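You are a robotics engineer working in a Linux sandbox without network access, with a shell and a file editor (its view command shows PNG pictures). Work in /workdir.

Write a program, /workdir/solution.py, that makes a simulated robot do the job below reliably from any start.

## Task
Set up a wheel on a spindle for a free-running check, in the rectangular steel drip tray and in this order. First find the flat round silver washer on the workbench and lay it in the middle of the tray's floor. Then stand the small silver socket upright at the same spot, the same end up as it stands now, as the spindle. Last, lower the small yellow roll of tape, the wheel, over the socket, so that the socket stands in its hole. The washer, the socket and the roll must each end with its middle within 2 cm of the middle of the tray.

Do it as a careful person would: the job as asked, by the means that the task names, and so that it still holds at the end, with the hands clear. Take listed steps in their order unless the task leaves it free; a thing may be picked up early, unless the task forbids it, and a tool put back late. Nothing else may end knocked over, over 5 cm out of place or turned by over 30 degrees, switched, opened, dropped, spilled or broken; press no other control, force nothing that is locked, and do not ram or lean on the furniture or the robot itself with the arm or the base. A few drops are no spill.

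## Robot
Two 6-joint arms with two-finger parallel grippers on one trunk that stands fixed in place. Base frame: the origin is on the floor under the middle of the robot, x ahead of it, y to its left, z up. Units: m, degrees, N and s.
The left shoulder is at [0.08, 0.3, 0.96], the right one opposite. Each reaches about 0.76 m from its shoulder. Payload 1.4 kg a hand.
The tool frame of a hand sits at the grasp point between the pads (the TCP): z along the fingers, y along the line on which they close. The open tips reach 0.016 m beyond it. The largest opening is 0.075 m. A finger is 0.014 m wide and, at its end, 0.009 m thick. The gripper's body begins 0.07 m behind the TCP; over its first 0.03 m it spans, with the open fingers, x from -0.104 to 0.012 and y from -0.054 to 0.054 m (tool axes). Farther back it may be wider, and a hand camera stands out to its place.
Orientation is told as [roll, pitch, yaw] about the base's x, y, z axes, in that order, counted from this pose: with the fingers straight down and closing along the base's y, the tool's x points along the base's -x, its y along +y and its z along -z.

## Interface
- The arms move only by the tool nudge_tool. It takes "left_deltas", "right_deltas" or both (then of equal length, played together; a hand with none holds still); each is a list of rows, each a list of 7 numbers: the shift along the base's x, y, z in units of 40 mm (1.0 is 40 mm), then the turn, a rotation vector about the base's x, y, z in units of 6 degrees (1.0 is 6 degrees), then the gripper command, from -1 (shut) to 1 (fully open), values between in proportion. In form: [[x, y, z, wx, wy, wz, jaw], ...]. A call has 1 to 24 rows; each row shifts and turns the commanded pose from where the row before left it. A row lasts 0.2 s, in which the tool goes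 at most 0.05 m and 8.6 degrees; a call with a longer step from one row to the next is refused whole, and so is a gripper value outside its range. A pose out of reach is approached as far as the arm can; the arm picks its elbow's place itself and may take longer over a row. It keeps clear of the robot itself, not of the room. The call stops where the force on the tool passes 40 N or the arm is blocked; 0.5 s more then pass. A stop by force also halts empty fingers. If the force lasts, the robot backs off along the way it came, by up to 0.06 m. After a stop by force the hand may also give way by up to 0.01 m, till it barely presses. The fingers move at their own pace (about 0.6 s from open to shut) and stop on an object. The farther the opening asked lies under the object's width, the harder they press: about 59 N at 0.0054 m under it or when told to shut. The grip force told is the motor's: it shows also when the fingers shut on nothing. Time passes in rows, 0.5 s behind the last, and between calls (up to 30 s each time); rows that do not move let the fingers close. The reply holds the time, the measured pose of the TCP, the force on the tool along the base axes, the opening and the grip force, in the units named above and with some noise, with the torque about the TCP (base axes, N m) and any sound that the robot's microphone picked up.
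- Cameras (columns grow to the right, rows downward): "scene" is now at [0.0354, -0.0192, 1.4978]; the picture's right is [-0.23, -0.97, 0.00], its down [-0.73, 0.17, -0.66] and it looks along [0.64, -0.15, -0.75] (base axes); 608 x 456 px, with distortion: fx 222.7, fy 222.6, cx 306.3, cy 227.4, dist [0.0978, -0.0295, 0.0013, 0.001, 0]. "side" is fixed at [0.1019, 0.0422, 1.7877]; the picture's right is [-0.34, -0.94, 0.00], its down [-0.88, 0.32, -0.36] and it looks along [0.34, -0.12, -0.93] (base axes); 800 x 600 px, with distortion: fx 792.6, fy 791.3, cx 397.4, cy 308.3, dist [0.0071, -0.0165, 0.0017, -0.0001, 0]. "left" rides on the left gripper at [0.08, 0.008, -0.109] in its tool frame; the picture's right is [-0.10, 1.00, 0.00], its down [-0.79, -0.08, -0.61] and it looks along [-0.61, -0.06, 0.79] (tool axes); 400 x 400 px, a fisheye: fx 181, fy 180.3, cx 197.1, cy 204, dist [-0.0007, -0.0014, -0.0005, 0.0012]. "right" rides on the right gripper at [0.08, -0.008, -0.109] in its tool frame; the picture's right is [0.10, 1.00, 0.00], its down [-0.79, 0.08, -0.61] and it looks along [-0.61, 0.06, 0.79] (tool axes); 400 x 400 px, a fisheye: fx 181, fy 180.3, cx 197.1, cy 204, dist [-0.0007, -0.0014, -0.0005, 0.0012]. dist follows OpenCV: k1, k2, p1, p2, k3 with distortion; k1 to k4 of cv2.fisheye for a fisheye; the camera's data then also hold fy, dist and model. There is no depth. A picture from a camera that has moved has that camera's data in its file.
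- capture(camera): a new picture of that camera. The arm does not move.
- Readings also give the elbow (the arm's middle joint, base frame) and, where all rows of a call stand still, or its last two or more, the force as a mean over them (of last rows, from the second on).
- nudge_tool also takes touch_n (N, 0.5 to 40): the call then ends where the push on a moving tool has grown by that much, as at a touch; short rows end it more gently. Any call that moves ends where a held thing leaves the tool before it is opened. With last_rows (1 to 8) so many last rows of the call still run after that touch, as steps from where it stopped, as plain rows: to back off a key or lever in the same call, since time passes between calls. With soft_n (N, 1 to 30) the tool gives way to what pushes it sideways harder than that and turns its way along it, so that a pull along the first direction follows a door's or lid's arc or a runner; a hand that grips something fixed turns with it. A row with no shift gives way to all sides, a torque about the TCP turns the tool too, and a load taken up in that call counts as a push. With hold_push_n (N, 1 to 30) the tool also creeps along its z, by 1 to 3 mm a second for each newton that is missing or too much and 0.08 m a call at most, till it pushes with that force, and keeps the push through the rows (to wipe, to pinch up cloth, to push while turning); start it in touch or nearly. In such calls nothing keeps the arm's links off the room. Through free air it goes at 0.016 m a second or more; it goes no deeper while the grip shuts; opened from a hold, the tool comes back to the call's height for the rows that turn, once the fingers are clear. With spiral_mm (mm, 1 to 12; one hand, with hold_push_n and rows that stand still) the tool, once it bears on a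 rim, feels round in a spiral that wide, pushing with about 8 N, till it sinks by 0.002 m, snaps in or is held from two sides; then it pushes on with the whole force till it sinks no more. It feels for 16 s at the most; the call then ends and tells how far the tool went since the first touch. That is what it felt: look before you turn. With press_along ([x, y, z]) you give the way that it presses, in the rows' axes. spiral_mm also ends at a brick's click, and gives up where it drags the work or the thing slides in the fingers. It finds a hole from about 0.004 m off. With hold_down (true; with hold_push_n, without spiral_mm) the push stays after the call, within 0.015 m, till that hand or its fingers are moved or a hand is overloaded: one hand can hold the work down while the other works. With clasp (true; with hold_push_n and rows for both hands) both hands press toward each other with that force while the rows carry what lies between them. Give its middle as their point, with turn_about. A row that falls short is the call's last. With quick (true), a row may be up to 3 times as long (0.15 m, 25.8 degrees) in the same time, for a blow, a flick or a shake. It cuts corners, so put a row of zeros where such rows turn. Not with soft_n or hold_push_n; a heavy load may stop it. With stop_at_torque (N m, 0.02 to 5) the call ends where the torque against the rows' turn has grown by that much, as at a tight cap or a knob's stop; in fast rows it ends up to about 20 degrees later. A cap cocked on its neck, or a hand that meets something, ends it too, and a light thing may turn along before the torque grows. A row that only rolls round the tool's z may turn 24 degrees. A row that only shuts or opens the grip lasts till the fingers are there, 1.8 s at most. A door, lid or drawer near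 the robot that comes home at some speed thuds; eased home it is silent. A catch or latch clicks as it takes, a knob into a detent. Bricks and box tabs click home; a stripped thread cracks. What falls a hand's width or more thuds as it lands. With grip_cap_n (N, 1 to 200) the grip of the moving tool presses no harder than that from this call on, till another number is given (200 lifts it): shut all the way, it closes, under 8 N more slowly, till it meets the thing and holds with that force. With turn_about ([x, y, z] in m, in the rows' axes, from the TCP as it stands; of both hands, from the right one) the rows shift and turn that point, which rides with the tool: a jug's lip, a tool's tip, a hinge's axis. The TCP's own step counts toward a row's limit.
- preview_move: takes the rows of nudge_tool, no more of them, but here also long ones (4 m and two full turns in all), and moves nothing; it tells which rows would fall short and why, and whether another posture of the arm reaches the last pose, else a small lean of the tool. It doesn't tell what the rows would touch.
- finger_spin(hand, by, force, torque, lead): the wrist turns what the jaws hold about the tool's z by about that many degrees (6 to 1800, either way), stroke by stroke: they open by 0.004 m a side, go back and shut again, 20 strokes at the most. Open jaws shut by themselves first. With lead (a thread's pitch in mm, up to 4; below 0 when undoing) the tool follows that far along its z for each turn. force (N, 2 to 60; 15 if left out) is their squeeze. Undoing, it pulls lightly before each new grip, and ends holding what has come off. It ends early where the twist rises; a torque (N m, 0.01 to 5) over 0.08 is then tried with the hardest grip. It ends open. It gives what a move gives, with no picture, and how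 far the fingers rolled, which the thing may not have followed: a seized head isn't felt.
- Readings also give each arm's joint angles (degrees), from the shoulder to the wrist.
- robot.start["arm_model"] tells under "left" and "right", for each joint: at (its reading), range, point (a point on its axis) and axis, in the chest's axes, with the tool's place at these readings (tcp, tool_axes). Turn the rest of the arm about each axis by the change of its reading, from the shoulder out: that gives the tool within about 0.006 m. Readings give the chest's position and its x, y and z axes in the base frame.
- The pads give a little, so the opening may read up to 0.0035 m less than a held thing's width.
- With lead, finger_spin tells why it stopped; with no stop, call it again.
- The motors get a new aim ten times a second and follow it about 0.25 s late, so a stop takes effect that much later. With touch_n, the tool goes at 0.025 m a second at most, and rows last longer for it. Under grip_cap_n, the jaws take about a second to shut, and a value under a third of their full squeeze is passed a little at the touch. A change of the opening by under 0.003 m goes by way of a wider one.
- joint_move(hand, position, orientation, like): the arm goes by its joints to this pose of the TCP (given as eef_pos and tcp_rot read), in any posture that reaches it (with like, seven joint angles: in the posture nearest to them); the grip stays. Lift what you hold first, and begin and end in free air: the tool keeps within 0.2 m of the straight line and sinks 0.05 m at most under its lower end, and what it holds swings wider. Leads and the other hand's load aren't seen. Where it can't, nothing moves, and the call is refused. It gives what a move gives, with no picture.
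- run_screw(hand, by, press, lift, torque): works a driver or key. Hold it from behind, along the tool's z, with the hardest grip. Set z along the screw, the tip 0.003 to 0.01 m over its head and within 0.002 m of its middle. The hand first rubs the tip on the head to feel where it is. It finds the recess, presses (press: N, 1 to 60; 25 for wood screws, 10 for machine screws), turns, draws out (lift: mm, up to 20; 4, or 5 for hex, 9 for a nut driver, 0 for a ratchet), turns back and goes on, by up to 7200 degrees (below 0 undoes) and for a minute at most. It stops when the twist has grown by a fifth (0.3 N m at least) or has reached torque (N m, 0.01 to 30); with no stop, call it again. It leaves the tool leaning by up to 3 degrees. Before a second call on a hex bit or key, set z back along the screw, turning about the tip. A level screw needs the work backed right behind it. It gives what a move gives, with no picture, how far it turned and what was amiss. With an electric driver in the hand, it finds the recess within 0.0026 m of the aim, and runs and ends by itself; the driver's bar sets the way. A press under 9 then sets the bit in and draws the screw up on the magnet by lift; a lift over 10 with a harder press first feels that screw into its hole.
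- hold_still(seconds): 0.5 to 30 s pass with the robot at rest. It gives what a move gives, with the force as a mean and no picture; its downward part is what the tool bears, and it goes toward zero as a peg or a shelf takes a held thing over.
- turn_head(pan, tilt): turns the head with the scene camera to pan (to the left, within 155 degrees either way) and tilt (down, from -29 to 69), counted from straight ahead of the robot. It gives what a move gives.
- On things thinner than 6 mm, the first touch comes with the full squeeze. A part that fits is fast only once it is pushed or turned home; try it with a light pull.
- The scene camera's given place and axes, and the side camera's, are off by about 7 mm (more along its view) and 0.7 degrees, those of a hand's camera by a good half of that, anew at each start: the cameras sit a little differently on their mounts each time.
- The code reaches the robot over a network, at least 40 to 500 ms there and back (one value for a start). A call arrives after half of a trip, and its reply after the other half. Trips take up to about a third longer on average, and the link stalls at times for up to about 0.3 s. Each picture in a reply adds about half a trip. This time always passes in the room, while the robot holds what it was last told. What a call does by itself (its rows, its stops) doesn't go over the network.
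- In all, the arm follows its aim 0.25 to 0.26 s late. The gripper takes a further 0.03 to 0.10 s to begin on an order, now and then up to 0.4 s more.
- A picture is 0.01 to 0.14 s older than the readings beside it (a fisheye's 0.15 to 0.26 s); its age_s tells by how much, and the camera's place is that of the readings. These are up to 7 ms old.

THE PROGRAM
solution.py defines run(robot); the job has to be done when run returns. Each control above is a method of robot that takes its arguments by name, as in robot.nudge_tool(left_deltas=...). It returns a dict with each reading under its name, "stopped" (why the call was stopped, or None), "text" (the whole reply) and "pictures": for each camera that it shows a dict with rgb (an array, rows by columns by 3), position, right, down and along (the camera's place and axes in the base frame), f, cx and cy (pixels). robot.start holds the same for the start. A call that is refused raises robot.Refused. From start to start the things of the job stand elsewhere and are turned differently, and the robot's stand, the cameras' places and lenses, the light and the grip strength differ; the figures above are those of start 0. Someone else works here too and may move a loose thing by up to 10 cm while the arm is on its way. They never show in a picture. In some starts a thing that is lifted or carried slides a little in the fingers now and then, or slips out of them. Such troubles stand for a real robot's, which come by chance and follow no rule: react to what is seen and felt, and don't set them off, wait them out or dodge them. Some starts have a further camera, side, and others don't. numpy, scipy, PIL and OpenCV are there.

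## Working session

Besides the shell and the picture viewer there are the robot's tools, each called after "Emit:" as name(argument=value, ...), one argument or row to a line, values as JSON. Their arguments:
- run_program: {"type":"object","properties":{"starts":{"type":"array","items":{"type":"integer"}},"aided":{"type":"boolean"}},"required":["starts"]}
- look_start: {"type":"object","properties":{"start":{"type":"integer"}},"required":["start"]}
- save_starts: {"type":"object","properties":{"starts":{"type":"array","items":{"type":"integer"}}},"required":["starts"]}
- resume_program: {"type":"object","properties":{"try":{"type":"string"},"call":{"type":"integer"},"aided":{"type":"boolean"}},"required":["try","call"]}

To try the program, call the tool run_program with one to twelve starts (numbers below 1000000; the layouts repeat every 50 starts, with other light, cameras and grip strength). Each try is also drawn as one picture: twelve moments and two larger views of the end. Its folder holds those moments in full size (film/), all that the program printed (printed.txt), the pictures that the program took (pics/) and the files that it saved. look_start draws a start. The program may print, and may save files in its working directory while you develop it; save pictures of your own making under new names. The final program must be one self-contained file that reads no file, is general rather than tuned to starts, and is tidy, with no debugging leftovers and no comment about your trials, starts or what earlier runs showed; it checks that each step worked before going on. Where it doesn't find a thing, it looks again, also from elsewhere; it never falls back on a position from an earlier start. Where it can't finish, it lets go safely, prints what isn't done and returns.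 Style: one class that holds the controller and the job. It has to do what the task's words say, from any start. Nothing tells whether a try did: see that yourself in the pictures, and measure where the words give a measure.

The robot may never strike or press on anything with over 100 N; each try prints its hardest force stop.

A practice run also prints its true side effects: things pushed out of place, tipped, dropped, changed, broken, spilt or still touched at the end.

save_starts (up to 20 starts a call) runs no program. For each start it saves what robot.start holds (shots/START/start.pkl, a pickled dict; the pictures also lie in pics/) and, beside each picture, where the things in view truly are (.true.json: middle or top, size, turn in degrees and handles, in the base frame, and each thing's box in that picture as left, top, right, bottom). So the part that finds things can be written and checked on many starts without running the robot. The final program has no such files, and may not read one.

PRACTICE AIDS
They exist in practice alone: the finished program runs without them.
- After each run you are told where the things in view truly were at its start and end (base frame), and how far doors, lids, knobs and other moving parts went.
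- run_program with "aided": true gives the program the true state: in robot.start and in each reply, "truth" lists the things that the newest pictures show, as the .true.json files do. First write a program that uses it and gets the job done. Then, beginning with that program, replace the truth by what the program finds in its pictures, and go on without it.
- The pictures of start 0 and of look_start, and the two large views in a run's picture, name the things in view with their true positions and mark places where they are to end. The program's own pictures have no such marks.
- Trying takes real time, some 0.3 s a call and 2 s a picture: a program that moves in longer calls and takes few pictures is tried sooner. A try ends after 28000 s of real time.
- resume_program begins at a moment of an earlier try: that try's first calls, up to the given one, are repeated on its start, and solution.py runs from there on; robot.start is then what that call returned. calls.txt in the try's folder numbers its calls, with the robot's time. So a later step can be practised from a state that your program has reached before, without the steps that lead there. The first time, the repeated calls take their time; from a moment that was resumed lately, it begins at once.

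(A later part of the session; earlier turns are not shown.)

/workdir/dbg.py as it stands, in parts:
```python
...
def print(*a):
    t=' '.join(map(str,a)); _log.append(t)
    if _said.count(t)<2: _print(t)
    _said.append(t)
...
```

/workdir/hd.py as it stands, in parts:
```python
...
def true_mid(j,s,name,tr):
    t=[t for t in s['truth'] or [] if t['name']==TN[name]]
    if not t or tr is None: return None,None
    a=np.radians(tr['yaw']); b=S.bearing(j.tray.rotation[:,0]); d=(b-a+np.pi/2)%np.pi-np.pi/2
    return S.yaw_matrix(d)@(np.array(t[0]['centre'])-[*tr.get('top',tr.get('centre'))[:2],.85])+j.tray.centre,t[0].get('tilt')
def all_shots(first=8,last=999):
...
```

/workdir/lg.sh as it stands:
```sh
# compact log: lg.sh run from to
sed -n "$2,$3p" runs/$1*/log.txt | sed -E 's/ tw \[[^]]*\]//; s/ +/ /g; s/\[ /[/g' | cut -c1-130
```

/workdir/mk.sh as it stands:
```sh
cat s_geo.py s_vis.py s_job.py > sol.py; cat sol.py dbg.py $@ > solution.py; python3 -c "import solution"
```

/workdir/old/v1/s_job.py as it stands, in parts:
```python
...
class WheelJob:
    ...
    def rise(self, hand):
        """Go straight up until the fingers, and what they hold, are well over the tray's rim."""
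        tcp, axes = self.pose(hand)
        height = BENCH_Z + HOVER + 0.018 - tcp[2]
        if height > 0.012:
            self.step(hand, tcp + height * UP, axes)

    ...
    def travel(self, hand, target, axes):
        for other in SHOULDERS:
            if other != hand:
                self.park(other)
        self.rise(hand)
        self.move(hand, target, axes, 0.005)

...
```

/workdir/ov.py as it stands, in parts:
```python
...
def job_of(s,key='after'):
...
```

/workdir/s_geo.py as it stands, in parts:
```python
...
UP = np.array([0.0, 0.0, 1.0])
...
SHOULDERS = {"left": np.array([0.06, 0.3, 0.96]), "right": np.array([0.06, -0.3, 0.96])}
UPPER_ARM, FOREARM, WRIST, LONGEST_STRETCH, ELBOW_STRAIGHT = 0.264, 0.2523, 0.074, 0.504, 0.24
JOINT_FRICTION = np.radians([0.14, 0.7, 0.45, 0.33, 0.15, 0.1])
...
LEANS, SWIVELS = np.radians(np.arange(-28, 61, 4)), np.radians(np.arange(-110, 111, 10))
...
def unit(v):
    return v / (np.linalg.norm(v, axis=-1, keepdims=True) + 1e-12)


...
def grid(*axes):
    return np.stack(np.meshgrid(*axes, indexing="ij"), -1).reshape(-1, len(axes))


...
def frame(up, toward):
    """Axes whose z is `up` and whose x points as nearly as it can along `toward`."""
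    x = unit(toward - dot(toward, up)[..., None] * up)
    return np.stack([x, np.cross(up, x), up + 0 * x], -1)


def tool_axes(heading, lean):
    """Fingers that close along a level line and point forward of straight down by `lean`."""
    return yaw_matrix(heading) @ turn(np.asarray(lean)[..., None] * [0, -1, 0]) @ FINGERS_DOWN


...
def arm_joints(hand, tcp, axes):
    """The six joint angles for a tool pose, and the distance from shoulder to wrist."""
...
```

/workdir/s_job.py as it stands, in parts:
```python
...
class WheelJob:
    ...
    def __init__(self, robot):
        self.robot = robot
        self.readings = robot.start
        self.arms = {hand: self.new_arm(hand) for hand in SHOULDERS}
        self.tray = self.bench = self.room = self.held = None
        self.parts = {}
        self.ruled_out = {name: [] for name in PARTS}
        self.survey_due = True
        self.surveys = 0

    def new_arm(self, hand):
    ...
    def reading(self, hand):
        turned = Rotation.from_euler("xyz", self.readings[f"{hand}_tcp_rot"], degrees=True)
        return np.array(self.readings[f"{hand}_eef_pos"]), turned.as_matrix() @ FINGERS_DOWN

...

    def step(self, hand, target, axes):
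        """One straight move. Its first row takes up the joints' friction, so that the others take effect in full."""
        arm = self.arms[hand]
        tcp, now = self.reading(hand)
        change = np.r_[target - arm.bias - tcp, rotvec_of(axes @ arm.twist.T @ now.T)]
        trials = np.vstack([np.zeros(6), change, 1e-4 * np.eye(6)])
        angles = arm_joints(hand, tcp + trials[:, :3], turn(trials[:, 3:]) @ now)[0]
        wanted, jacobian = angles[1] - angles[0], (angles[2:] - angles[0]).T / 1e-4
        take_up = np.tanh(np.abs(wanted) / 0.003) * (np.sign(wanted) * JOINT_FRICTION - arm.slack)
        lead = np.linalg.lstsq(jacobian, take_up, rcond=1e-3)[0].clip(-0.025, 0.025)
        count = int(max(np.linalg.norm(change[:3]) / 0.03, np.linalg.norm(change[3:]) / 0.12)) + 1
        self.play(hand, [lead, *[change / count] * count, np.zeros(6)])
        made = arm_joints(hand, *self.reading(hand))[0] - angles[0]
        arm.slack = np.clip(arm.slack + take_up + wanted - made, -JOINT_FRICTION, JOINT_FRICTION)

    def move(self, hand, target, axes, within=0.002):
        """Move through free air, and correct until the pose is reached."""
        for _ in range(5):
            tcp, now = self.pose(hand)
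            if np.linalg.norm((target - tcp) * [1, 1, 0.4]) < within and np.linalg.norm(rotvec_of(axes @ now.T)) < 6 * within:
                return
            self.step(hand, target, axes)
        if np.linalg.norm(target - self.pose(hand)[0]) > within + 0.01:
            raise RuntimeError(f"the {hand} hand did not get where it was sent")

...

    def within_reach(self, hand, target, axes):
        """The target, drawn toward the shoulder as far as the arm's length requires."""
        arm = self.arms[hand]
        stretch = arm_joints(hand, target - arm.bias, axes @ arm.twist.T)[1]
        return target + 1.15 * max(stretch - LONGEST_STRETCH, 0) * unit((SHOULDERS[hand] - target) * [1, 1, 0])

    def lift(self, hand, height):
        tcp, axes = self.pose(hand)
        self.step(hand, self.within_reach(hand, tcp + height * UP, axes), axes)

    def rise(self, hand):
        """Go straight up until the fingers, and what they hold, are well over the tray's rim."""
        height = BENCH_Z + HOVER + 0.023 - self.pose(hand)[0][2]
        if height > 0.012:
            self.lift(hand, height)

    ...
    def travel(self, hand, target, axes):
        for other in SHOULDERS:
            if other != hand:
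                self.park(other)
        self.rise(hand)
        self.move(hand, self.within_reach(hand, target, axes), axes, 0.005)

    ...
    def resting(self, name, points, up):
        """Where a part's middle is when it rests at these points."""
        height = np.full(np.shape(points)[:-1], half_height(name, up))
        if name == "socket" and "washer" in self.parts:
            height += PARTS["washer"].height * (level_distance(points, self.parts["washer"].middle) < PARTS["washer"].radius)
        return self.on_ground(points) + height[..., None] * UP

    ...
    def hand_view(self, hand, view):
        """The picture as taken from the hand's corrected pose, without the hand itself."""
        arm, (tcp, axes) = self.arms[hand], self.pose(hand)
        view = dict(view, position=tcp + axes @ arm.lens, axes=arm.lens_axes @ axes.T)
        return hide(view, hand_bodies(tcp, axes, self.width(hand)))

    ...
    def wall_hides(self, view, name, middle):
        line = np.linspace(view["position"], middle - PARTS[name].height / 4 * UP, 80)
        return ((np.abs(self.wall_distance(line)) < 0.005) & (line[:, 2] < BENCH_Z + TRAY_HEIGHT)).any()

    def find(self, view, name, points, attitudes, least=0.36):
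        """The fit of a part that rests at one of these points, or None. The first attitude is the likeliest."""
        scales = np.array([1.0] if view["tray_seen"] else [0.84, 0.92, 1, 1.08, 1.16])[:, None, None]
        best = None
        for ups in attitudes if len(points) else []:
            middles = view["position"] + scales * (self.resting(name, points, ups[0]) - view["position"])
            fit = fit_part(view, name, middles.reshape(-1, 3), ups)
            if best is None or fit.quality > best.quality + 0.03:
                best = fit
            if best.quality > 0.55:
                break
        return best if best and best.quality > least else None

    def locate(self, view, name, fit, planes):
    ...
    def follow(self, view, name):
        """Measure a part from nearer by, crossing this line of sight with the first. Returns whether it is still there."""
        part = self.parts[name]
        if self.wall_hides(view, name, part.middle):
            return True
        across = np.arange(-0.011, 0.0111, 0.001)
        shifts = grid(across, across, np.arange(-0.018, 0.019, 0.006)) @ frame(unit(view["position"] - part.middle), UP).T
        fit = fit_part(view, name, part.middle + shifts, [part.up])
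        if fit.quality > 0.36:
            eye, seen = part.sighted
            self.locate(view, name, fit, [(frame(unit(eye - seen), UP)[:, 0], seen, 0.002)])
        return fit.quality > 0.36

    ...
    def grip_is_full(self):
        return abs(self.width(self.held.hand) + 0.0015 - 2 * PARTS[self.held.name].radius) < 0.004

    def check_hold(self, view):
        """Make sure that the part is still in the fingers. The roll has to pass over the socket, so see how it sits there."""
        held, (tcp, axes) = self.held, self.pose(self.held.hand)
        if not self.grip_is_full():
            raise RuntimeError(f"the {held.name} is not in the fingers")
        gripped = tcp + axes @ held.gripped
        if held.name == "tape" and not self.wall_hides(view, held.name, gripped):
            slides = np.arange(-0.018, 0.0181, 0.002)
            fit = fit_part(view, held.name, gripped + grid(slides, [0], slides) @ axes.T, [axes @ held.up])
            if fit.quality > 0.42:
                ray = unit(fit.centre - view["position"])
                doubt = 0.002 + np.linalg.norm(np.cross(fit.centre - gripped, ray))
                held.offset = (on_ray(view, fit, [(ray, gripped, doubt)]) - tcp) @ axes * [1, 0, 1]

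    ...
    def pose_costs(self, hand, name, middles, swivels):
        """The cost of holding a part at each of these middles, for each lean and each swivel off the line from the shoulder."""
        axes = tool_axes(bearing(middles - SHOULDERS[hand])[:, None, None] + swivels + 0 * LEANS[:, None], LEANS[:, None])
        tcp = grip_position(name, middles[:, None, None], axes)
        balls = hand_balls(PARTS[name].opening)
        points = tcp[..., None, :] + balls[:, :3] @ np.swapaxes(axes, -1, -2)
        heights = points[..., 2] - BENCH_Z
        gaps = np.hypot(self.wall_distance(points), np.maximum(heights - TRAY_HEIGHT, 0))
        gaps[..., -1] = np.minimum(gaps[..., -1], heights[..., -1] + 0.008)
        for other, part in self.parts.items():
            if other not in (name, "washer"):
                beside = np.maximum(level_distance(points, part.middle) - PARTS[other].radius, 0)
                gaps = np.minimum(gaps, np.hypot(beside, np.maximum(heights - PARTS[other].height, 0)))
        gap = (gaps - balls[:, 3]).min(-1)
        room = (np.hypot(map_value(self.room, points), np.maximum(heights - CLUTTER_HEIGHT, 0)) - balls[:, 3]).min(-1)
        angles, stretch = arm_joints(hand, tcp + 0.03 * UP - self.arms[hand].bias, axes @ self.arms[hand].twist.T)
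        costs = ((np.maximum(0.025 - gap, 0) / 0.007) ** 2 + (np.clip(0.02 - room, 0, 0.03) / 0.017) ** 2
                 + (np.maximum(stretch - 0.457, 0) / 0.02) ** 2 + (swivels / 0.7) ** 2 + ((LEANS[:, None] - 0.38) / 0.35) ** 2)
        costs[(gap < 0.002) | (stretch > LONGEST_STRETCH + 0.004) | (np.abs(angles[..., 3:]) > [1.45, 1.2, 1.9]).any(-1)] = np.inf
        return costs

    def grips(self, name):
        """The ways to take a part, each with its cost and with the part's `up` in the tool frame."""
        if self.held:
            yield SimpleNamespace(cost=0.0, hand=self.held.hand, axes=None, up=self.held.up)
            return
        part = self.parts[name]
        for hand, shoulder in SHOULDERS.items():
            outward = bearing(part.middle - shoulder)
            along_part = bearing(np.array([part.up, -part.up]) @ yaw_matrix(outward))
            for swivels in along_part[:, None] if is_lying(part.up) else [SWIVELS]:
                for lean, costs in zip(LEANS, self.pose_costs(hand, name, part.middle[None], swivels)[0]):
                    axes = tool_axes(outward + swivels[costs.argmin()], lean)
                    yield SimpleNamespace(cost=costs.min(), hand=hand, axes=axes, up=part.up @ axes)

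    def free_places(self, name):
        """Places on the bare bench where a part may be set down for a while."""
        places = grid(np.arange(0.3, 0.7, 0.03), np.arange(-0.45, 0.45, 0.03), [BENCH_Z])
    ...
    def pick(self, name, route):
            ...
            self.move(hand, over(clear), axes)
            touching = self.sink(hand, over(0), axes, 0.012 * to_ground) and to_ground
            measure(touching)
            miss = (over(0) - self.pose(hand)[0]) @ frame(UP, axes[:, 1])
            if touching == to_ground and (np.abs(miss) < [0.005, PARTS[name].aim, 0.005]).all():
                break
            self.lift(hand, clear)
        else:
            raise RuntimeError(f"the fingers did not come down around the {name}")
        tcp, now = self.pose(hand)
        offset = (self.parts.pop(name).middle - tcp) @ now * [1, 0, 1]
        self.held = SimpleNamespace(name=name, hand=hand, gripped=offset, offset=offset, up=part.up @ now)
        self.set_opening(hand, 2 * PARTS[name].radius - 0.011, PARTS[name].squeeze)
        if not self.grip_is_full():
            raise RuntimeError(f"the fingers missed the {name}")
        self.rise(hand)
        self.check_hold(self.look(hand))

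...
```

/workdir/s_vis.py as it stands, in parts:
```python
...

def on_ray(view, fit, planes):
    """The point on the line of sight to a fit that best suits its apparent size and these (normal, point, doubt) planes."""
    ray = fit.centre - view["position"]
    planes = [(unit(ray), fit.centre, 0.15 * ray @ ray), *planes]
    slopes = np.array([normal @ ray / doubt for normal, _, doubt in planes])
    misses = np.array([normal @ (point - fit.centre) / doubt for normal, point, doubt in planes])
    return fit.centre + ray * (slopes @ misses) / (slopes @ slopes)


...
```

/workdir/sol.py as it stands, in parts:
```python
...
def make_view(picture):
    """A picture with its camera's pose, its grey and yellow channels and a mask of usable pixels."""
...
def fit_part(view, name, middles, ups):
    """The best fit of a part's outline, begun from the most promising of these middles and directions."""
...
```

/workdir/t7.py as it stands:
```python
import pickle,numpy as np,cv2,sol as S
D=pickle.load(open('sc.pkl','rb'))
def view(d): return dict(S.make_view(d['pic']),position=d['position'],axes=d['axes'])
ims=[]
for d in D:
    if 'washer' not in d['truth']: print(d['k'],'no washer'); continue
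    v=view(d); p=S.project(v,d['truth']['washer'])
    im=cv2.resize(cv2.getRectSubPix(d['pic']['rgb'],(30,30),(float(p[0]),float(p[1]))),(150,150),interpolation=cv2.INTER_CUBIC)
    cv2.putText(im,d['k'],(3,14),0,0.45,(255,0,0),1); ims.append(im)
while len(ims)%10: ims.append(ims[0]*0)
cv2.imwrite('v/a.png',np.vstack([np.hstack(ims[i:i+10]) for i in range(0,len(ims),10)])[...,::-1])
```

View /workdir/v/a.png

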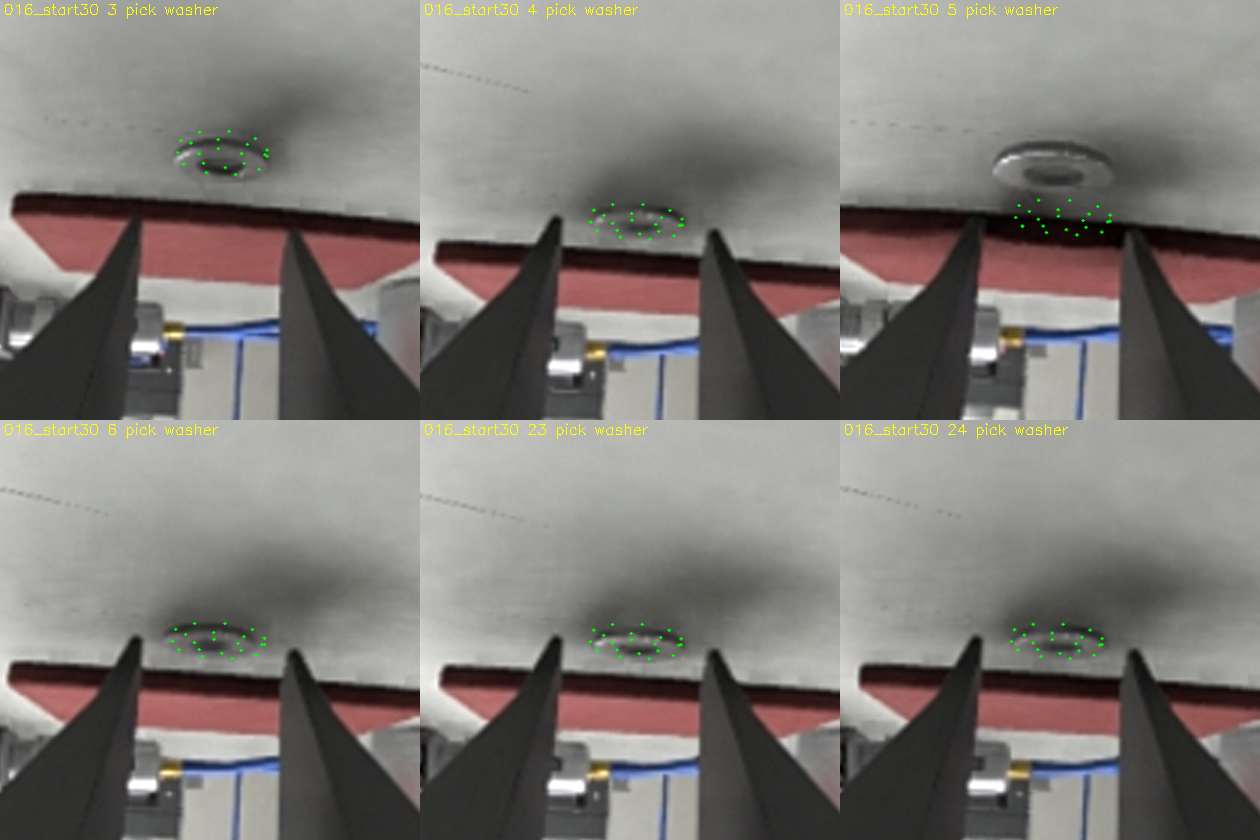

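```bash
cd /workdir && sh lg.sh 016_start8 75 125; echo; sh lg.sh 016_start7 1 100 | grep -n -A14 -B8 "stopped"
```

```text
[86] socket [454.0 -110.0 864.0] err [-291.7 -412.0 0.0] tilt 0
[86] route socket left cost 6.7 head/lean -26/44 -15/44 tray
[91] #24 l [445.4 -107.9 950.2] b [-13.2 10.0 2.9] w 38.0 tray 0.93 0.69 
[91] socket r0.04 q 0.29 0.31 0.44 [427.4 -91.8 859.0] LYING -84 err [-318.3 -393.8 -5.0] tilt 0
[91] route socket right cost 23.5 head/lean -84/-28 14/60 tray
[96] #25 r [407.6 -100.4 947.8] b [-23.0 11.7 7.6] w 37.5 tray 0.85 0.76 
[96] socket r0.04 q 0.16 0.26 0.32 0.30 0.35 0.42 NONE [427.4 -91.8 859.0] LYING -84 err [-318.3 -393.8 -5.0] tilt 0
Setback: the socket is not where it was expected.
[99] survey tray [592.6 61.7 850.0] 82.3
[99] tape [553.0 289.0 859.5] err [-2.2 -0.2 0.5] tilt 0
[99] socket [724.0 301.0 864.0] err [-25.5 -7.0 0.0] tilt 0
[99] route socket left cost 19.9 head/lean -20/56 -14/52 tray
[104] #27 l [705.3 311.3 953.7] b [-2.1 18.5 5.2] w 38.0 tray 0.84 0.45 
[104] socket r0.04 q 0.77 [751.9 306.2 864.0] err [2.5 -1.8 0.0] tilt 0
[104] route socket left cost 25.3 head/lean -9/60 -14/52 tray
[107] #28 l [729.6 307.1 967.5] b [-2.1 18.5 5.2] w 38.0 tray 0.98 0.17 
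[107] socket r0.04 q 0.78 [751.3 308.9 864.0] err [1.8 1.0 0.0] tilt 0
[112] #29 l [738.5 310.6 915.6] b [-2.1 18.5 6.4] w 38.0 
[112] socket follow q 0.71 [751.8 310.3 864.0] err [2.3 2.3 0.0] tilt 0
[118] sink False at [0.2 1.0 -0.5] short [8.9 -8.0 0.5 -4.0]
[119] #30 l [741.1 313.1 883.5] b [-2.1 18.5 5.7] w 38.0 
[119] socket follow q 0.69 [751.5 311.0 864.0] err [2.1 3.0 0.0] tilt 0
[120] shut: w 16.1 F 27.9
[122] #31 l [736.7 313.1 944.3] b [-2.1 18.5 6.6] w 16.1 tray 0.94 0.17 
[122] held q off [12.4 19.3] err [1.4 2.4 0.7] tilt 2
[122] route socket left cost 8.9 head/lean - -24/60 tray
[124] #32 l [579.1 63.8 978.3] b [-8.3 18.2 6.8] w 16.1 tray 0.88 0.75 
[124] held q off [12.4 19.3] err [-0.8 1.5 1.0] tilt 1
[124] washer r0.015 q 0.80 [593.4 59.8 855.2] err [0.8 0.0 0.2] tilt 0
[126] #33 l [582.7 65.4 921.5] b [-8.3 18.2 6.9] w 16.1 
[126] held q off [12.4 19.3] err [-0.3 2.4 0.1] tilt 1
[134] sink True at [2.3 -1.0 -0.1] short [-0.3 -2.7 -1.5 2.8 2.9 2.9]
[137] #34 l [582.0 65.4 953.6] b [-7.8 17.9 6.4] w 37.9 tray 0.91 0.85 
[137] socket r0.015 q 0.68 [596.7 58.5 870.5] err [2.1 -0.2 -0.5] tilt 0
[137] route tape left cost 5.1 head/lean -11/44 -14/44 tray
[140] #35 l [548.8 295.1 948.1] b [-3.2 19.8 6.2] w 75.0 tray 0.92 0.77 
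[140] tape r0.04 q 0.75 [555.2 289.9 859.5] err [-0.1 0.8 0.5] tilt 0
[142] #36 l [549.5 293.2 901.2] b [-2.2 20.5 6.5] w 75.0 tray 0.87 0.62 
[142] tape follow q 0.74 [555.2 288.5 859.5] err [-0.1 -0.6 0.5] tilt 0
[147] sink False at [-0.2 -0.0 -0.7] short [-1.4 -2.0 -1.1 -0.6]
[148] #37 l [547.6 290.0 868.3] b [-2.2 20.5 6.5] w 75.0 
[148] tape follow q 0.73 [555.1 289.9 859.5] err [-0.2 0.8 0.5] tilt 0
[149] shut: w 59.8 F 27.1
[151] #38 l [547.9 290.4 950.0] b [-2.7 20.2 5.8] w 59.8 tray 0.93 0.79 
[151] held q 0.62 off [-0.5 10.4] err [-0.9 0.8 0.9] tilt 1
[151] route tape left cost 3.4 head/lean - -14/44 tray
[153] #39 l [584.2 55.3 955.2] b [-6.9 16.2 5.2] w 59.8 tray 0.88 0.72 
[153] held q 0.62 off [-0.4 10.6] err [-1.0 0.6 1.8] tilt 1
[153] socket r0.015 q 0.78 [596.1 58.0 870.5] err [1.5 -0.7 -0.5] tilt 0
[155] #40 l [588.7 60.9 919.5] b [-7.1 15.4 5.2] w 59.8 tray 0.88 0.67 
[155] held q 0.60 off [0.1 11.7] err [0.0 0.2 0.1] tilt 0

17-[21] #5 r [451.3 -190.2 949.4] b [8.9 -11.9 -4.8] w 38.1 tray 0.77 0.84 
18-[21] washer r0.04 q 0.58 [448.6 -186.3 851.2] err [3.2 0.6 0.2] tilt 0
19-[23] #6 r [446.4 -186.1 886.9] b [8.9 -12.0 -4.7] w 38.1 tray 0.78 0.61 
20-[23] washer follow q 0.57 [448.5 -185.4 851.2] err [3.0 1.5 0.2] tilt 0
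21-[29] sink True at [-0.1 -0.1 0.5] short [-2.9 2.1 2.7 2.8]
22-[30] #7 r [445.2 -186.6 867.4] b [9.1 -12.1 -5.6] w 37.9 tray 0.87 0.54 TOUCH -0.5
23-[30] washer follow q 0.49 [447.4 -185.9 851.2] err [2.0 1.1 0.2] tilt 0
24-[31] shut: w 22.4 F 11.5
25:Setback: the right arm stopped in row 5 (right hand): the held thing left the tool; the commanded pose is now the measured one.
26-[34] #8 r [448.5 -185.8 949.3] b [8.7 -11.6 -5.4] w 37.9 tray 0.80 0.84 
27-[34] washer r0.015 q 0.56 [453.1 -189.9 851.2] err [2.7 1.2 0.2] tilt 0
28-[34] route washer right cost 1.7 head/lean 16/32 14/36 tray
29-[37] #9 r [445.9 -190.1 947.3] b [7.6 -10.5 -5.6] w 37.9 tray 0.77 0.86 
30-[37] washer r0.04 q 0.55 [453.1 -190.1 851.2] err [2.7 1.0 0.2] tilt 0
31-[40] #10 r [447.5 -190.7 879.9] b [7.9 -10.5 -5.7] w 37.9 tray 0.75 0.71 
32-[40] washer follow q 0.62 [453.2 -189.5 851.2] err [2.8 1.5 0.2] tilt 0
33-[47] sink True at [1.0 0.5 0.9] short [-1.8 0.5 2.0 2.7 2.8]
34-[48] #11 r [449.7 -190.2 867.3] b [7.9 -10.5 -7.1] w 37.9 TOUCH -0.7
35-[48] washer follow q 0.59 [450.9 -189.5 851.2] err [0.5 1.6 0.2] tilt 0
36-[56] sink True at [-1.9 -0.7 -0.6] short [-0.5 -2.8 2.5 2.6 2.6]
37-[57] #12 r [444.6 -191.4 867.3] b [7.9 -10.5 -6.4] w 38.0 TOUCH 0.8
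38-[57] washer follow q 0.55 [450.9 -188.5 851.2] err [0.5 2.6 0.2] tilt 0
39-[58] shut: w 22.4 F 12.0
```

```bash
cd /workdir && cat t9.py; cat sv.py | head -30; cat hd.py
```

```text
from hd import *
import time
sh=shots('015_start31')['shots']
j=job_of(sh[21]); j.bench=np.ones((len(S.MAP_X),len(S.MAP_Y)),bool)
for i in (21,23,24):
    j.readings=sh[i]['st']; v=dict(j.hand_view('right',S.make_view(sh[i]['pic'])),hand='right',tray_seen=False,doubt=.007); t=time.time()
    r=j.sight(v,'socket',.04) if i==21 else j.follow(v,'socket')
    print(i,r,j.parts['socket'].middle*1e3,j.arms['right'].bias*1e3,round(time.time()-t,1))
# sv.py run half ids... : crops around the fingertips (or id:cx:cy)
import pickle,sys,cv2,numpy as np,glob
def shots(r): return pickle.load(open(glob.glob(f'runs/{r}*/shots.pkl')[0],'rb'))
if __name__=='__main__':
    sh=shots(sys.argv[1])['shots']; h=int(sys.argv[2]); ims=[]; S=320
    for a in sys.argv[3:]:
        i,cx,cy=(list(map(int,a.split(':')))+[198,200 if h>150 else 175])[:3]; s=sh[i]
        im=cv2.resize(cv2.getRectSubPix(s['pic']['rgb'],(2*h,2*h),(cx-.5,cy-.5)),(S,S),interpolation=cv2.INTER_CUBIC)
        cv2.putText(im,f"{i} {s['tag']}",(3,14),0,0.5,(255,0,0),1); ims.append(im)
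    n=min(5,len(ims))
    while len(ims)%n: ims.append(ims[0]*0)
    cv2.imwrite('v/a.png',np.vstack([np.hstack(ims[i:i+n]) for i in range(0,len(ims),n)])[...,::-1])
# true in-hand offsets for all held shots
import glob,pickle,sys,numpy as np
from ov import *
np.set_printoptions(precision=1,suppress=True,linewidth=200)
TN={'washer':'washer','socket':'socket','tape':'insulating tape'}
def true_mid(j,s,name,tr):
    t=[t for t in s['truth'] or [] if t['name']==TN[name]]
    if not t or tr is None: return None,None
    a=np.radians(tr['yaw']); b=S.bearing(j.tray.rotation[:,0]); d=(b-a+np.pi/2)%np.pi-np.pi/2
    return S.yaw_matrix(d)@(np.array(t[0]['centre'])-[*tr.get('top',tr.get('centre'))[:2],.85])+j.tray.centre,t[0].get('tilt')
def all_shots(first=8,last=999):
    for r in sorted(glob.glob('runs/*/shots.pkl')):
        k=r.split('/')[1]
        if not first<=int(k[:3])<=last or int(k[:3]) in (10,11,12): continue
        tr=None
        for i,s in enumerate(pickle.load(open(r,'rb'))['shots']):
            for t in s['truth'] or []:
                if t['name']=='drip tray': tr=t
            if 'after' in s: yield k,i,s,tr
if __name__=='__main__':
  line='';prev=None
  for k,i,s,tr in all_shots(*map(int,sys.argv[1:])):
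    j=job_of(s)
    if not j.held: prev=None; continue
    m,tilt=true_mid(j,s,j.held.name,tr)
    if m is None: continue
    tcp,A=j.pose(j.held.hand); F=S.frame(S.UP,np.cross(A[:,1],S.UP)); d=(m-tcp)@F
    if prev!=(k,j.held.name):
        print(line); line=f"{k} {j.held.name} lean {np.degrees(np.arctan2(-A[2,0],-A[2,2])):.0f} bel {((A@j.held.offset)@F)[::2]*1e3}:"
    prev=(k,j.held.name); line+=f" {d[0]*1e3:.0f},{d[2]*1e3:.0f}"+(f"/{tilt}" if tilt>5 else '')
  print(line)
```

```bash
cd /workdir && cat > fo.py <<'E'
# follow: narrow against wide window
from hd import *
import re
rows=[]
for k,i,s,tr in all_shots(14):
    log=open(f'runs/{k}/log.txt').read().split('\n')
    n=[a for a,l in enumerate(log) if f' #{i} ' in l]
    if not n or 'follow' not in log[n[0]+1]: continue
    name=log[n[0]+1].split(']')[1].split()[0]
    j=job_of(s); v=j.hand_view(s['cam'],S.make_view(s['pic'])); p=j.parts[name]
    if j.wall_hides(v,name,p.middle): continue
    F=S.frame(S.unit(v['position']-p.middle),S.UP); out=[]
    for r in (.004,.011):
        ac=np.arange(-r,r+1e-4,.001)
        f=S.fit_part(v,name,p.middle+S.grid(ac,ac,np.arange(-.018,.019,.006))@F.T,[p.up]); 
        ray=f.centre-v['position']; d=(ray/(-ray@F[:,2])*np.linalg.norm(p.middle-v['position']))@F
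        out.append((f.quality,d[0]*1e3,d[1]*1e3,f.support))
    m,_=true_mid(j,s,name,tr); rows.append((name,)+out[0]+out[1])
    if np.hypot(out[0][1]-out[1][1],out[0][2]-out[1][2])>1 or out[1][0]<.45 or np.hypot(*out[1][1:3])>5: print(k,i,name,'touch' if s['doubt']<5e-4 else '','narrow %.2f (%.1f %.1f) s%.2f'%out[0],'wide %.2f (%.1f %.1f) s%.2f'%out[1],'true',None if m is None else ((m-p.middle)@F*1e3)[:2])
print(len(rows))
E
python3 fo.py | cut -c1-150
```

```text
014_start4 32 socket  narrow 0.40 (-0.5 1.4) s0.38 wide 0.40 (-0.5 1.4) s0.38 true [-0.2 -1. ]
014_start4 39 socket  narrow 0.39 (-0.8 0.8) s0.38 wide 0.39 (-0.8 0.8) s0.38 true [-0.2 -0.7]
014_start5 4 washer touch narrow 0.45 (-0.3 0.8) s0.49 wide 0.45 (-0.3 0.8) s0.49 true [-2.3 -1.1]
015_start13 18 tape  narrow 0.07 (2.1 -5.2) s0.10 wide 0.08 (-2.2 -9.1) s0.09 true [ -5.8 -74.7]
015_start30 4 washer touch narrow 0.61 (-3.7 1.0) s0.73 wide 0.49 (7.9 6.4) s0.42 true [-2.9  8.9]
015_start31 23 socket  narrow 0.57 (4.9 1.1) s0.68 wide 0.57 (5.8 0.4) s0.54 true [-10.8  -8.9]
015_start31 24 socket  narrow 0.50 (4.5 0.2) s0.60 wide 0.51 (5.3 2.6) s0.61 true [-12.5  -7.9]
015_start31 26 socket  narrow 0.46 (4.6 2.2) s0.53 wide 0.53 (7.6 2.4) s0.56 true [-10.7  -9. ]
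015_start31 27 socket  narrow 0.33 (2.7 3.1) s0.34 wide 0.38 (7.6 5.2) s0.50 true [-11.1  -7.2]
015_start31 29 socket  narrow 0.31 (5.0 -2.6) s0.29 wide 0.58 (9.9 -2.7) s0.64 true [ -9.7 -12. ]
015_start31 31 socket  narrow 0.41 (5.6 -2.7) s0.50 wide 0.56 (8.2 -2.9) s0.57 true [-9.6 -9.4]
015_start31 32 socket  narrow 0.65 (4.6 3.8) s0.72 wide 0.65 (4.6 3.8) s0.72 true [-12.  -5.]
015_start31 34 socket  narrow 0.37 (4.4 -2.4) s0.31 wide 0.57 (8.2 -3.1) s0.59 true [ -9.5 -12.6]
015_start31 35 socket  narrow 0.54 (4.5 -0.6) s0.61 wide 0.57 (5.7 1.7) s0.68 true [-11.9  -8.1]
015_start31 37 socket  narrow 0.48 (5.2 -0.7) s0.47 wide 0.59 (7.5 -0.8) s0.56 true [-10.1  -9.2]
015_start31 38 socket  narrow 0.63 (3.8 4.4) s0.72 wide 0.63 (3.8 4.4) s0.72 true [-13.4  -7.1]
015_start31 40 socket  narrow 0.50 (5.0 3.0) s0.56 wide 0.54 (9.4 -0.0) s0.57 true [-10.6  -9.2]
015_start31 41 socket  narrow 0.37 (2.4 4.7) s0.39 wide 0.37 (2.4 4.7) s0.39 true [-11.4  -8.4]
015_start31 43 socket  narrow 0.34 (5.4 1.0) s0.40 wide 0.59 (10.8 1.9) s0.62 true [-8.5 -9.2]
015_start31 45 socket  narrow 0.45 (4.2 -2.0) s0.41 wide 0.57 (8.0 -3.1) s0.55 true [-10.  -12.4]
015_start31 46 socket  narrow 0.39 (4.1 1.8) s0.55 wide 0.53 (7.3 2.1) s0.64 true [-11.3  -8.2]
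015_start31 48 socket  narrow 0.41 (4.6 0.9) s0.46 wide 0.67 (8.2 0.7) s0.72 true [-8.4 -8.7]
015_start31 49 socket  narrow 0.61 (4.7 0.4) s0.63 wide 0.62 (5.3 0.0) s0.65 true [-12.   -7.6]
015_start31 51 socket  narrow 0.47 (4.6 2.0) s0.46 wide 0.64 (6.2 2.1) s0.72 true [-10.3  -6.9]
015_start31 52 socket  narrow 0.58 (3.9 2.0) s0.77 wide 0.55 (5.2 3.0) s0.65 true [-11.   -6.8]
015_start31 54 socket  narrow 0.45 (5.3 -3.9) s0.45 wide 0.59 (7.5 -4.0) s0.56 true [-10.5 -12.7]
015_start31 55 socket  narrow 0.59 (4.8 2.3) s0.81 wide 0.65 (4.8 2.3) s0.82 true [-11.   -8.1]
015_start31 57 socket  narrow 0.44 (4.3 0.4) s0.47 wide 0.70 (7.7 0.3) s0.70 true [-8.9 -8. ]
015_start31 58 socket  narrow 0.72 (4.8 2.4) s0.78 wide 0.72 (4.8 2.4) s0.78 true [-10.1  -7.1]
015_start31 60 socket  narrow 0.30 (4.5 -0.6) s0.37 wide 0.66 (9.2 -0.9) s0.73 true [ -8.  -11.3]
015_start31 63 socket  narrow 0.33 (4.6 -0.3) s0.36 wide 0.67 (8.2 -0.3) s0.74 true [-8.8 -9.8]
015_start31 64 socket  narrow 0.50 (4.6 2.3) s0.61 wide 0.50 (5.2 2.7) s0.58 true [-12.2  -7.7]
015_start31 66 socket  narrow 0.48 (3.8 1.9) s0.47 wide 0.55 (6.4 1.9) s0.51 true [-9.7 -7.7]
015_start31 67 socket  narrow 0.53 (4.3 -3.0) s0.59 wide 0.53 (4.3 -3.0) s0.59 true [-12.7 -12. ]
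015_start31 69 socket  narrow 0.39 (4.2 -0.6) s0.45 wide 0.53 (8.5 -0.6) s0.56 true [-9.7 -7.1]
015_start31 70 socket  narrow 0.34 (1.2 3.6) s0.40 wide 0.39 (6.9 7.2) s0.45 true [-11.7  -4.7]
016_start1 25 tape  narrow 0.07 (0.7 6.0) s0.13 wide 0.08 (10.4 6.9) s0.12 true [-28.5  21.4]
016_start30 4 washer touch narrow 0.59 (-0.2 0.8) s0.69 wide 0.50 (11.0 4.7) s0.42 true [0.7 8.2]
016_start30 5 washer touch narrow 0.40 (4.0 3.6) s0.33 wide 0.53 (-11.9 -3.3) s0.55 true [-7.4  2.9]
016_start30 6 washer touch narrow 0.62 (0.1 -2.1) s0.72 wide 0.49 (12.0 -6.0) s0.44 true [1.  5.5]
016_start30 7 washer touch narrow 0.34 (-2.1 -3.3) s0.35 wide 0.42 (6.5 3.6) s0.36 true [-7.2 12.5]
016_start30 11 washer touch narrow 0.60 (0.4 0.8) s0.72 wide 0.48 (12.2 3.0) s0.39 true [1.4 9. ]
016_start30 12 washer touch narrow 0.33 (0.0 -2.7) s0.32 wide 0.64 (-8.7 -0.1) s0.75 true [-6.5  5.5]
016_start30 13 washer touch narrow 0.59 (-0.1 -2.3) s0.70 wide 0.49 (12.0 -5.1) s0.42 true [0.6 5.5]
016_start30 14 washer touch narrow 0.30 (-0.3 -0.9) s0.30 wide 0.57 (-9.1 6.2) s0.62 true [-6.7 11.4]
016_start30 17 washer touch narrow 0.60 (0.4 0.5) s0.69 wide 0.49 (12.3 -5.8) s0.44 true [1.4 8.5]
016_start30 18 washer touch narrow 0.29 (-0.6 -0.1) s0.29 wide 0.54 (-9.2 11.1) s0.57 true [-6.7 15.4]
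016_start30 19 washer touch narrow 0.59 (0.1 0.0) s0.68 wide 0.49 (12.1 5.1) s0.42 true [0.7 6.2]
016_start30 20 washer touch narrow 0.33 (-1.7 -2.7) s0.32 wide 0.55 (-10.2 -7.7) s0.56 true [-7.8  0.2]
016_start30 24 washer touch narrow 0.57 (0.1 1.1) s0.66 wide 0.50 (12.1 5.1) s0.44 true [0.8 7.2]
016_start30 25 washer touch narrow 0.37 (-2.2 -4.6) s0.39 wide 0.55 (-10.1 -6.2) s0.57 true [-7.9  1.2]
016_start30 26 washer touch narrow 0.61 (-1.0 -1.1) s0.73 wide 0.49 (11.3 4.6) s0.41 true [-0.2  6.3]
016_start30 30 washer touch narrow 0.57 (0.6 0.8) s0.69 wide 0.51 (12.1 -6.3) s0.44 true [1.3 8.7]
016_start30 31 washer touch narrow 0.34 (-1.0 -3.4) s0.34 wide 0.64 (-9.3 12.6) s0.69 true [-6.6 16. ]
016_start30 32 washer touch narrow 0.58 (-0.2 0.6) s0.66 wide 0.51 (11.3 3.7) s0.43 true [0.8 5.5]
016_start30 33 washer touch narrow 0.35 (-1.5 -4.4) s0.35 wide 0.55 (-10.1 -7.1) s0.57 true [-7.6  0.7]
016_start30 36 washer touch narrow 0.58 (0.1 1.5) s0.67 wide 0.50 (11.8 3.6) s0.42 true [0.9 8.7]
016_start30 37 washer touch narrow 0.34 (-1.3 -1.8) s0.32 wide 0.61 (-10.4 -1.6) s0.66 true [-7.6  4.3]
016_start30 38 washer touch narrow 0.63 (-0.2 0.9) s0.75 wide 0.49 (12.1 4.3) s0.42 true [0.3 6.8]
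016_start30 39 washer touch narrow 0.33 (5.0 5.0) s0.25 wide 0.55 (-10.7 -5.6) s0.55 true [-8.4  1.5]
016_start30 42 washer touch narrow 0.57 (-0.1 1.0) s0.66 wide 0.49 (11.9 5.7) s0.43 true [0.5 8.1]
016_start30 43 washer touch narrow 0.38 (3.9 3.4) s0.32 wide 0.55 (-13.2 -5.2) s0.58 true [-8.1  1.6]
016_start30 44 washer touch narrow 0.60 (0.3 -3.1) s0.67 wide 0.49 (12.3 3.5) s0.40 true [1.  5.6]
016_start30 45 washer touch narrow 0.29 (-1.5 5.1) s0.30 wide 0.43 (7.2 6.6) s0.36 true [-6.7  1.4]
016_start30 50 washer touch narrow 0.63 (1.0 0.6) s0.73 wide 0.56 (1.4 1.6) s0.57 true [-1.7 -4. ]
016_start7 3 washer  narrow 0.18 (-3.4 4.9) s0.21 wide 0.21 (-1.9 11.6) s0.23 true [33.8 13. ]
016_start8 3 washer  narrow 0.29 (3.3 -0.6) s0.31 wide 0.29 (3.3 -0.6) s0.31 true [ -8.  -93.2]
237
```

```bash
cd /workdir && python3 - <<'E'
import re
v=open('s_vis.py').read()
v=v.replace('''def on_ray(view, fit, planes):''','''def likeliest_fit(fits):
    """The best of some fits, of which the earlier are likelier."""
    best = None
    for fit in fits:
        if best is None or fit.quality > best.quality + 0.03:
            best = fit
        if best.quality > 0.55:
            break
    return best


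def on_ray(view, fit, planes):''')
open('s_vis.py','w').write(v)
j=open('s_job.py').read()
def rep(a,b):
    global j
    assert j.count(a)==1,(j.count(a),a)
    j=j.replace(a,b)
rep('''        best = None
        for ups in attitudes if len(points) else []:
            middles = view["position"] + scales * (self.resting(name, points, ups[0]) - view["position"])
            fit = fit_part(view, name, middles.reshape(-1, 3), ups)
            if best is None or fit.quality > best.quality + 0.03:
                best = fit
            if best.quality > 0.55:
                break
        return best if best and best.quality > least else None
''','''
        def fit_for(ups):
            middles = view["position"] + scales * (self.resting(name, points, ups[0]) - view["position"])
            return fit_part(view, name, middles.reshape(-1, 3), ups)

        best = likeliest_fit(map(fit_for, attitudes if len(points) else []))
        return best if best and best.quality > least else None
''')
rep('''        across = np.arange(-0.011, 0.0111, 0.001)
        shifts = grid(across, across, np.arange(-0.018, 0.019, 0.006)) @ frame(unit(view["position"] - part.middle), UP).T
        fit = fit_part(view, name, part.middle + shifts, [part.up])
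''','''        sight_axes = frame(unit(view["position"] - part.middle), UP).T
        windows = [grid(across, across, range(-18, 19, 6)) / 1000 for across in (range(-4, 5), range(-11, 12))]
        fit = likeliest_fit(fit_part(view, name, part.middle + shifts @ sight_axes, [part.up]) for shifts in windows)
''')
# reach
rep('''    def step(self, hand, target, axes):
        """One straight move. Its first row takes up the joints' friction, so that the others take effect in full."""
        arm = self.arms[hand]
        tcp, now = self.reading(hand)
        change = np.r_[target - arm.bias - tcp,''','''    def within_reach(self, hand, target, axes):
        """The target, drawn toward the shoulder as far as the arm's length requires."""
        arm = self.arms[hand]
        stretch = arm_joints(hand, target - arm.bias, axes @ arm.twist.T)[1]
        return target + 1.1 * max(stretch - LONGEST_STRETCH, 0) * unit((SHOULDERS[hand] - target) * [1, 1, 0])

    def step(self, hand, target, axes):
        """One straight move. Its first row takes up the joints' friction, so that the others take effect in full."""
        arm = self.arms[hand]
        tcp, now = self.reading(hand)
        change = np.r_[self.within_reach(hand, target, axes) - arm.bias - tcp,''')
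rep('''    def within_reach(self, hand, target, axes):
        """The target, drawn toward the shoulder as far as the arm's length requires."""
        arm = self.arms[hand]
        stretch = arm_joints(hand, target - arm.bias, axes @ arm.twist.T)[1]
        return target + 1.15 * max(stretch - LONGEST_STRETCH, 0) * unit((SHOULDERS[hand] - target) * [1, 1, 0])

''','')
rep('''        """Move through free air, and correct until the pose is reached."""
''','''        """Move through free air, and correct until the pose is reached."""
        target = self.within_reach(hand, target, axes)
''')
rep("self.step(hand, self.within_reach(hand, tcp + height * UP, axes), axes)","self.step(hand, tcp + height * UP, axes)")
rep("self.move(hand, self.within_reach(hand, target, axes), axes, 0.005)","self.move(hand, target, axes, 0.005)")
rep('''        costs = ((np.maximum(0.025 - gap, 0) / 0.007) ** 2 + (np.clip(0.02 - room, 0, 0.03) / 0.017) ** 2
                 + (np.maximum(stretch - 0.457, 0) / 0.02) ** 2 + (swivels / 0.7) ** 2 + ((LEANS[:, None] - 0.38) / 0.35) ** 2)
        costs[(gap < 0.002) | (stretch > LONGEST_STRETCH + 0.004) |''','''        costs = ((np.maximum(0.025 - gap, 0) / 0.007) ** 2 + (np.clip(0.02 - room, 0, 0.03) / 0.017) ** 2
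                 + (np.maximum(stretch - 0.457, 0) / 0.02) ** 2 + (np.maximum(stretch - LONGEST_STRETCH, 0) / 0.002) ** 2
                 + (swivels / 0.7) ** 2 + ((LEANS[:, None] - 0.38) / 0.35) ** 2)
        costs[(gap < 0.002) | (stretch > LONGEST_STRETCH + 0.02) |''')
# other grips after a failed one
rep('''                for lean, costs in zip(LEANS, self.pose_costs(hand, name, part.middle[None], swivels)[0]):
                    axes = tool_axes(outward + swivels[costs.argmin()], lean)
                    yield SimpleNamespace(cost=costs.min(), hand=hand, axes=axes, up=part.up @ axes)
''','''                for lean, costs in zip(LEANS, self.pose_costs(hand, name, part.middle[None], swivels)[0]):
                    axes = tool_axes(outward + swivels, lean)
                    costs = costs + sum(2 * ((axes * failed).sum((1, 2)) > 2.95) for failed in self.failed_grips)
                    best = axes[costs.argmin()]
                    yield SimpleNamespace(cost=costs.min(), hand=hand, axes=best, up=part.up @ best)
''')
rep('''        """The ways to take a part, each with its cost and with the part's `up` in the tool frame."""''','''        """The ways to take a part, each with its cost and the part's `up` in the tool frame. Those that failed cost more."""''')
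rep('''        self.survey_due = True
        self.surveys = 0
''','''        self.failed_grips = []
        self.survey_due = True
        self.surveys = 0
''')
rep('''        else:
            raise RuntimeError(f"the fingers did not come down around the {name}")
''','''        else:
            self.failed_grips.append(axes)
            raise RuntimeError(f"the fingers did not come down around the {name}")
''')
rep('''        if not self.grip_is_full():
            raise RuntimeError(f"the fingers missed the {name}")
        self.rise(hand)
''','''        if not self.grip_is_full():
            self.failed_grips.append(axes)
            raise RuntimeError(f"the fingers missed the {name}")
        self.failed_grips.clear()
        self.rise(hand)
''')
open('s_job.py','w').write(j)
g=open('s_geo.py').read()
g=g.replace("0.074, 0.504, 0.24","0.074, 0.505, 0.24")
open('s_geo.py','w').write(g)
E
sh mk.sh && echo ok
```

```text
ok
```

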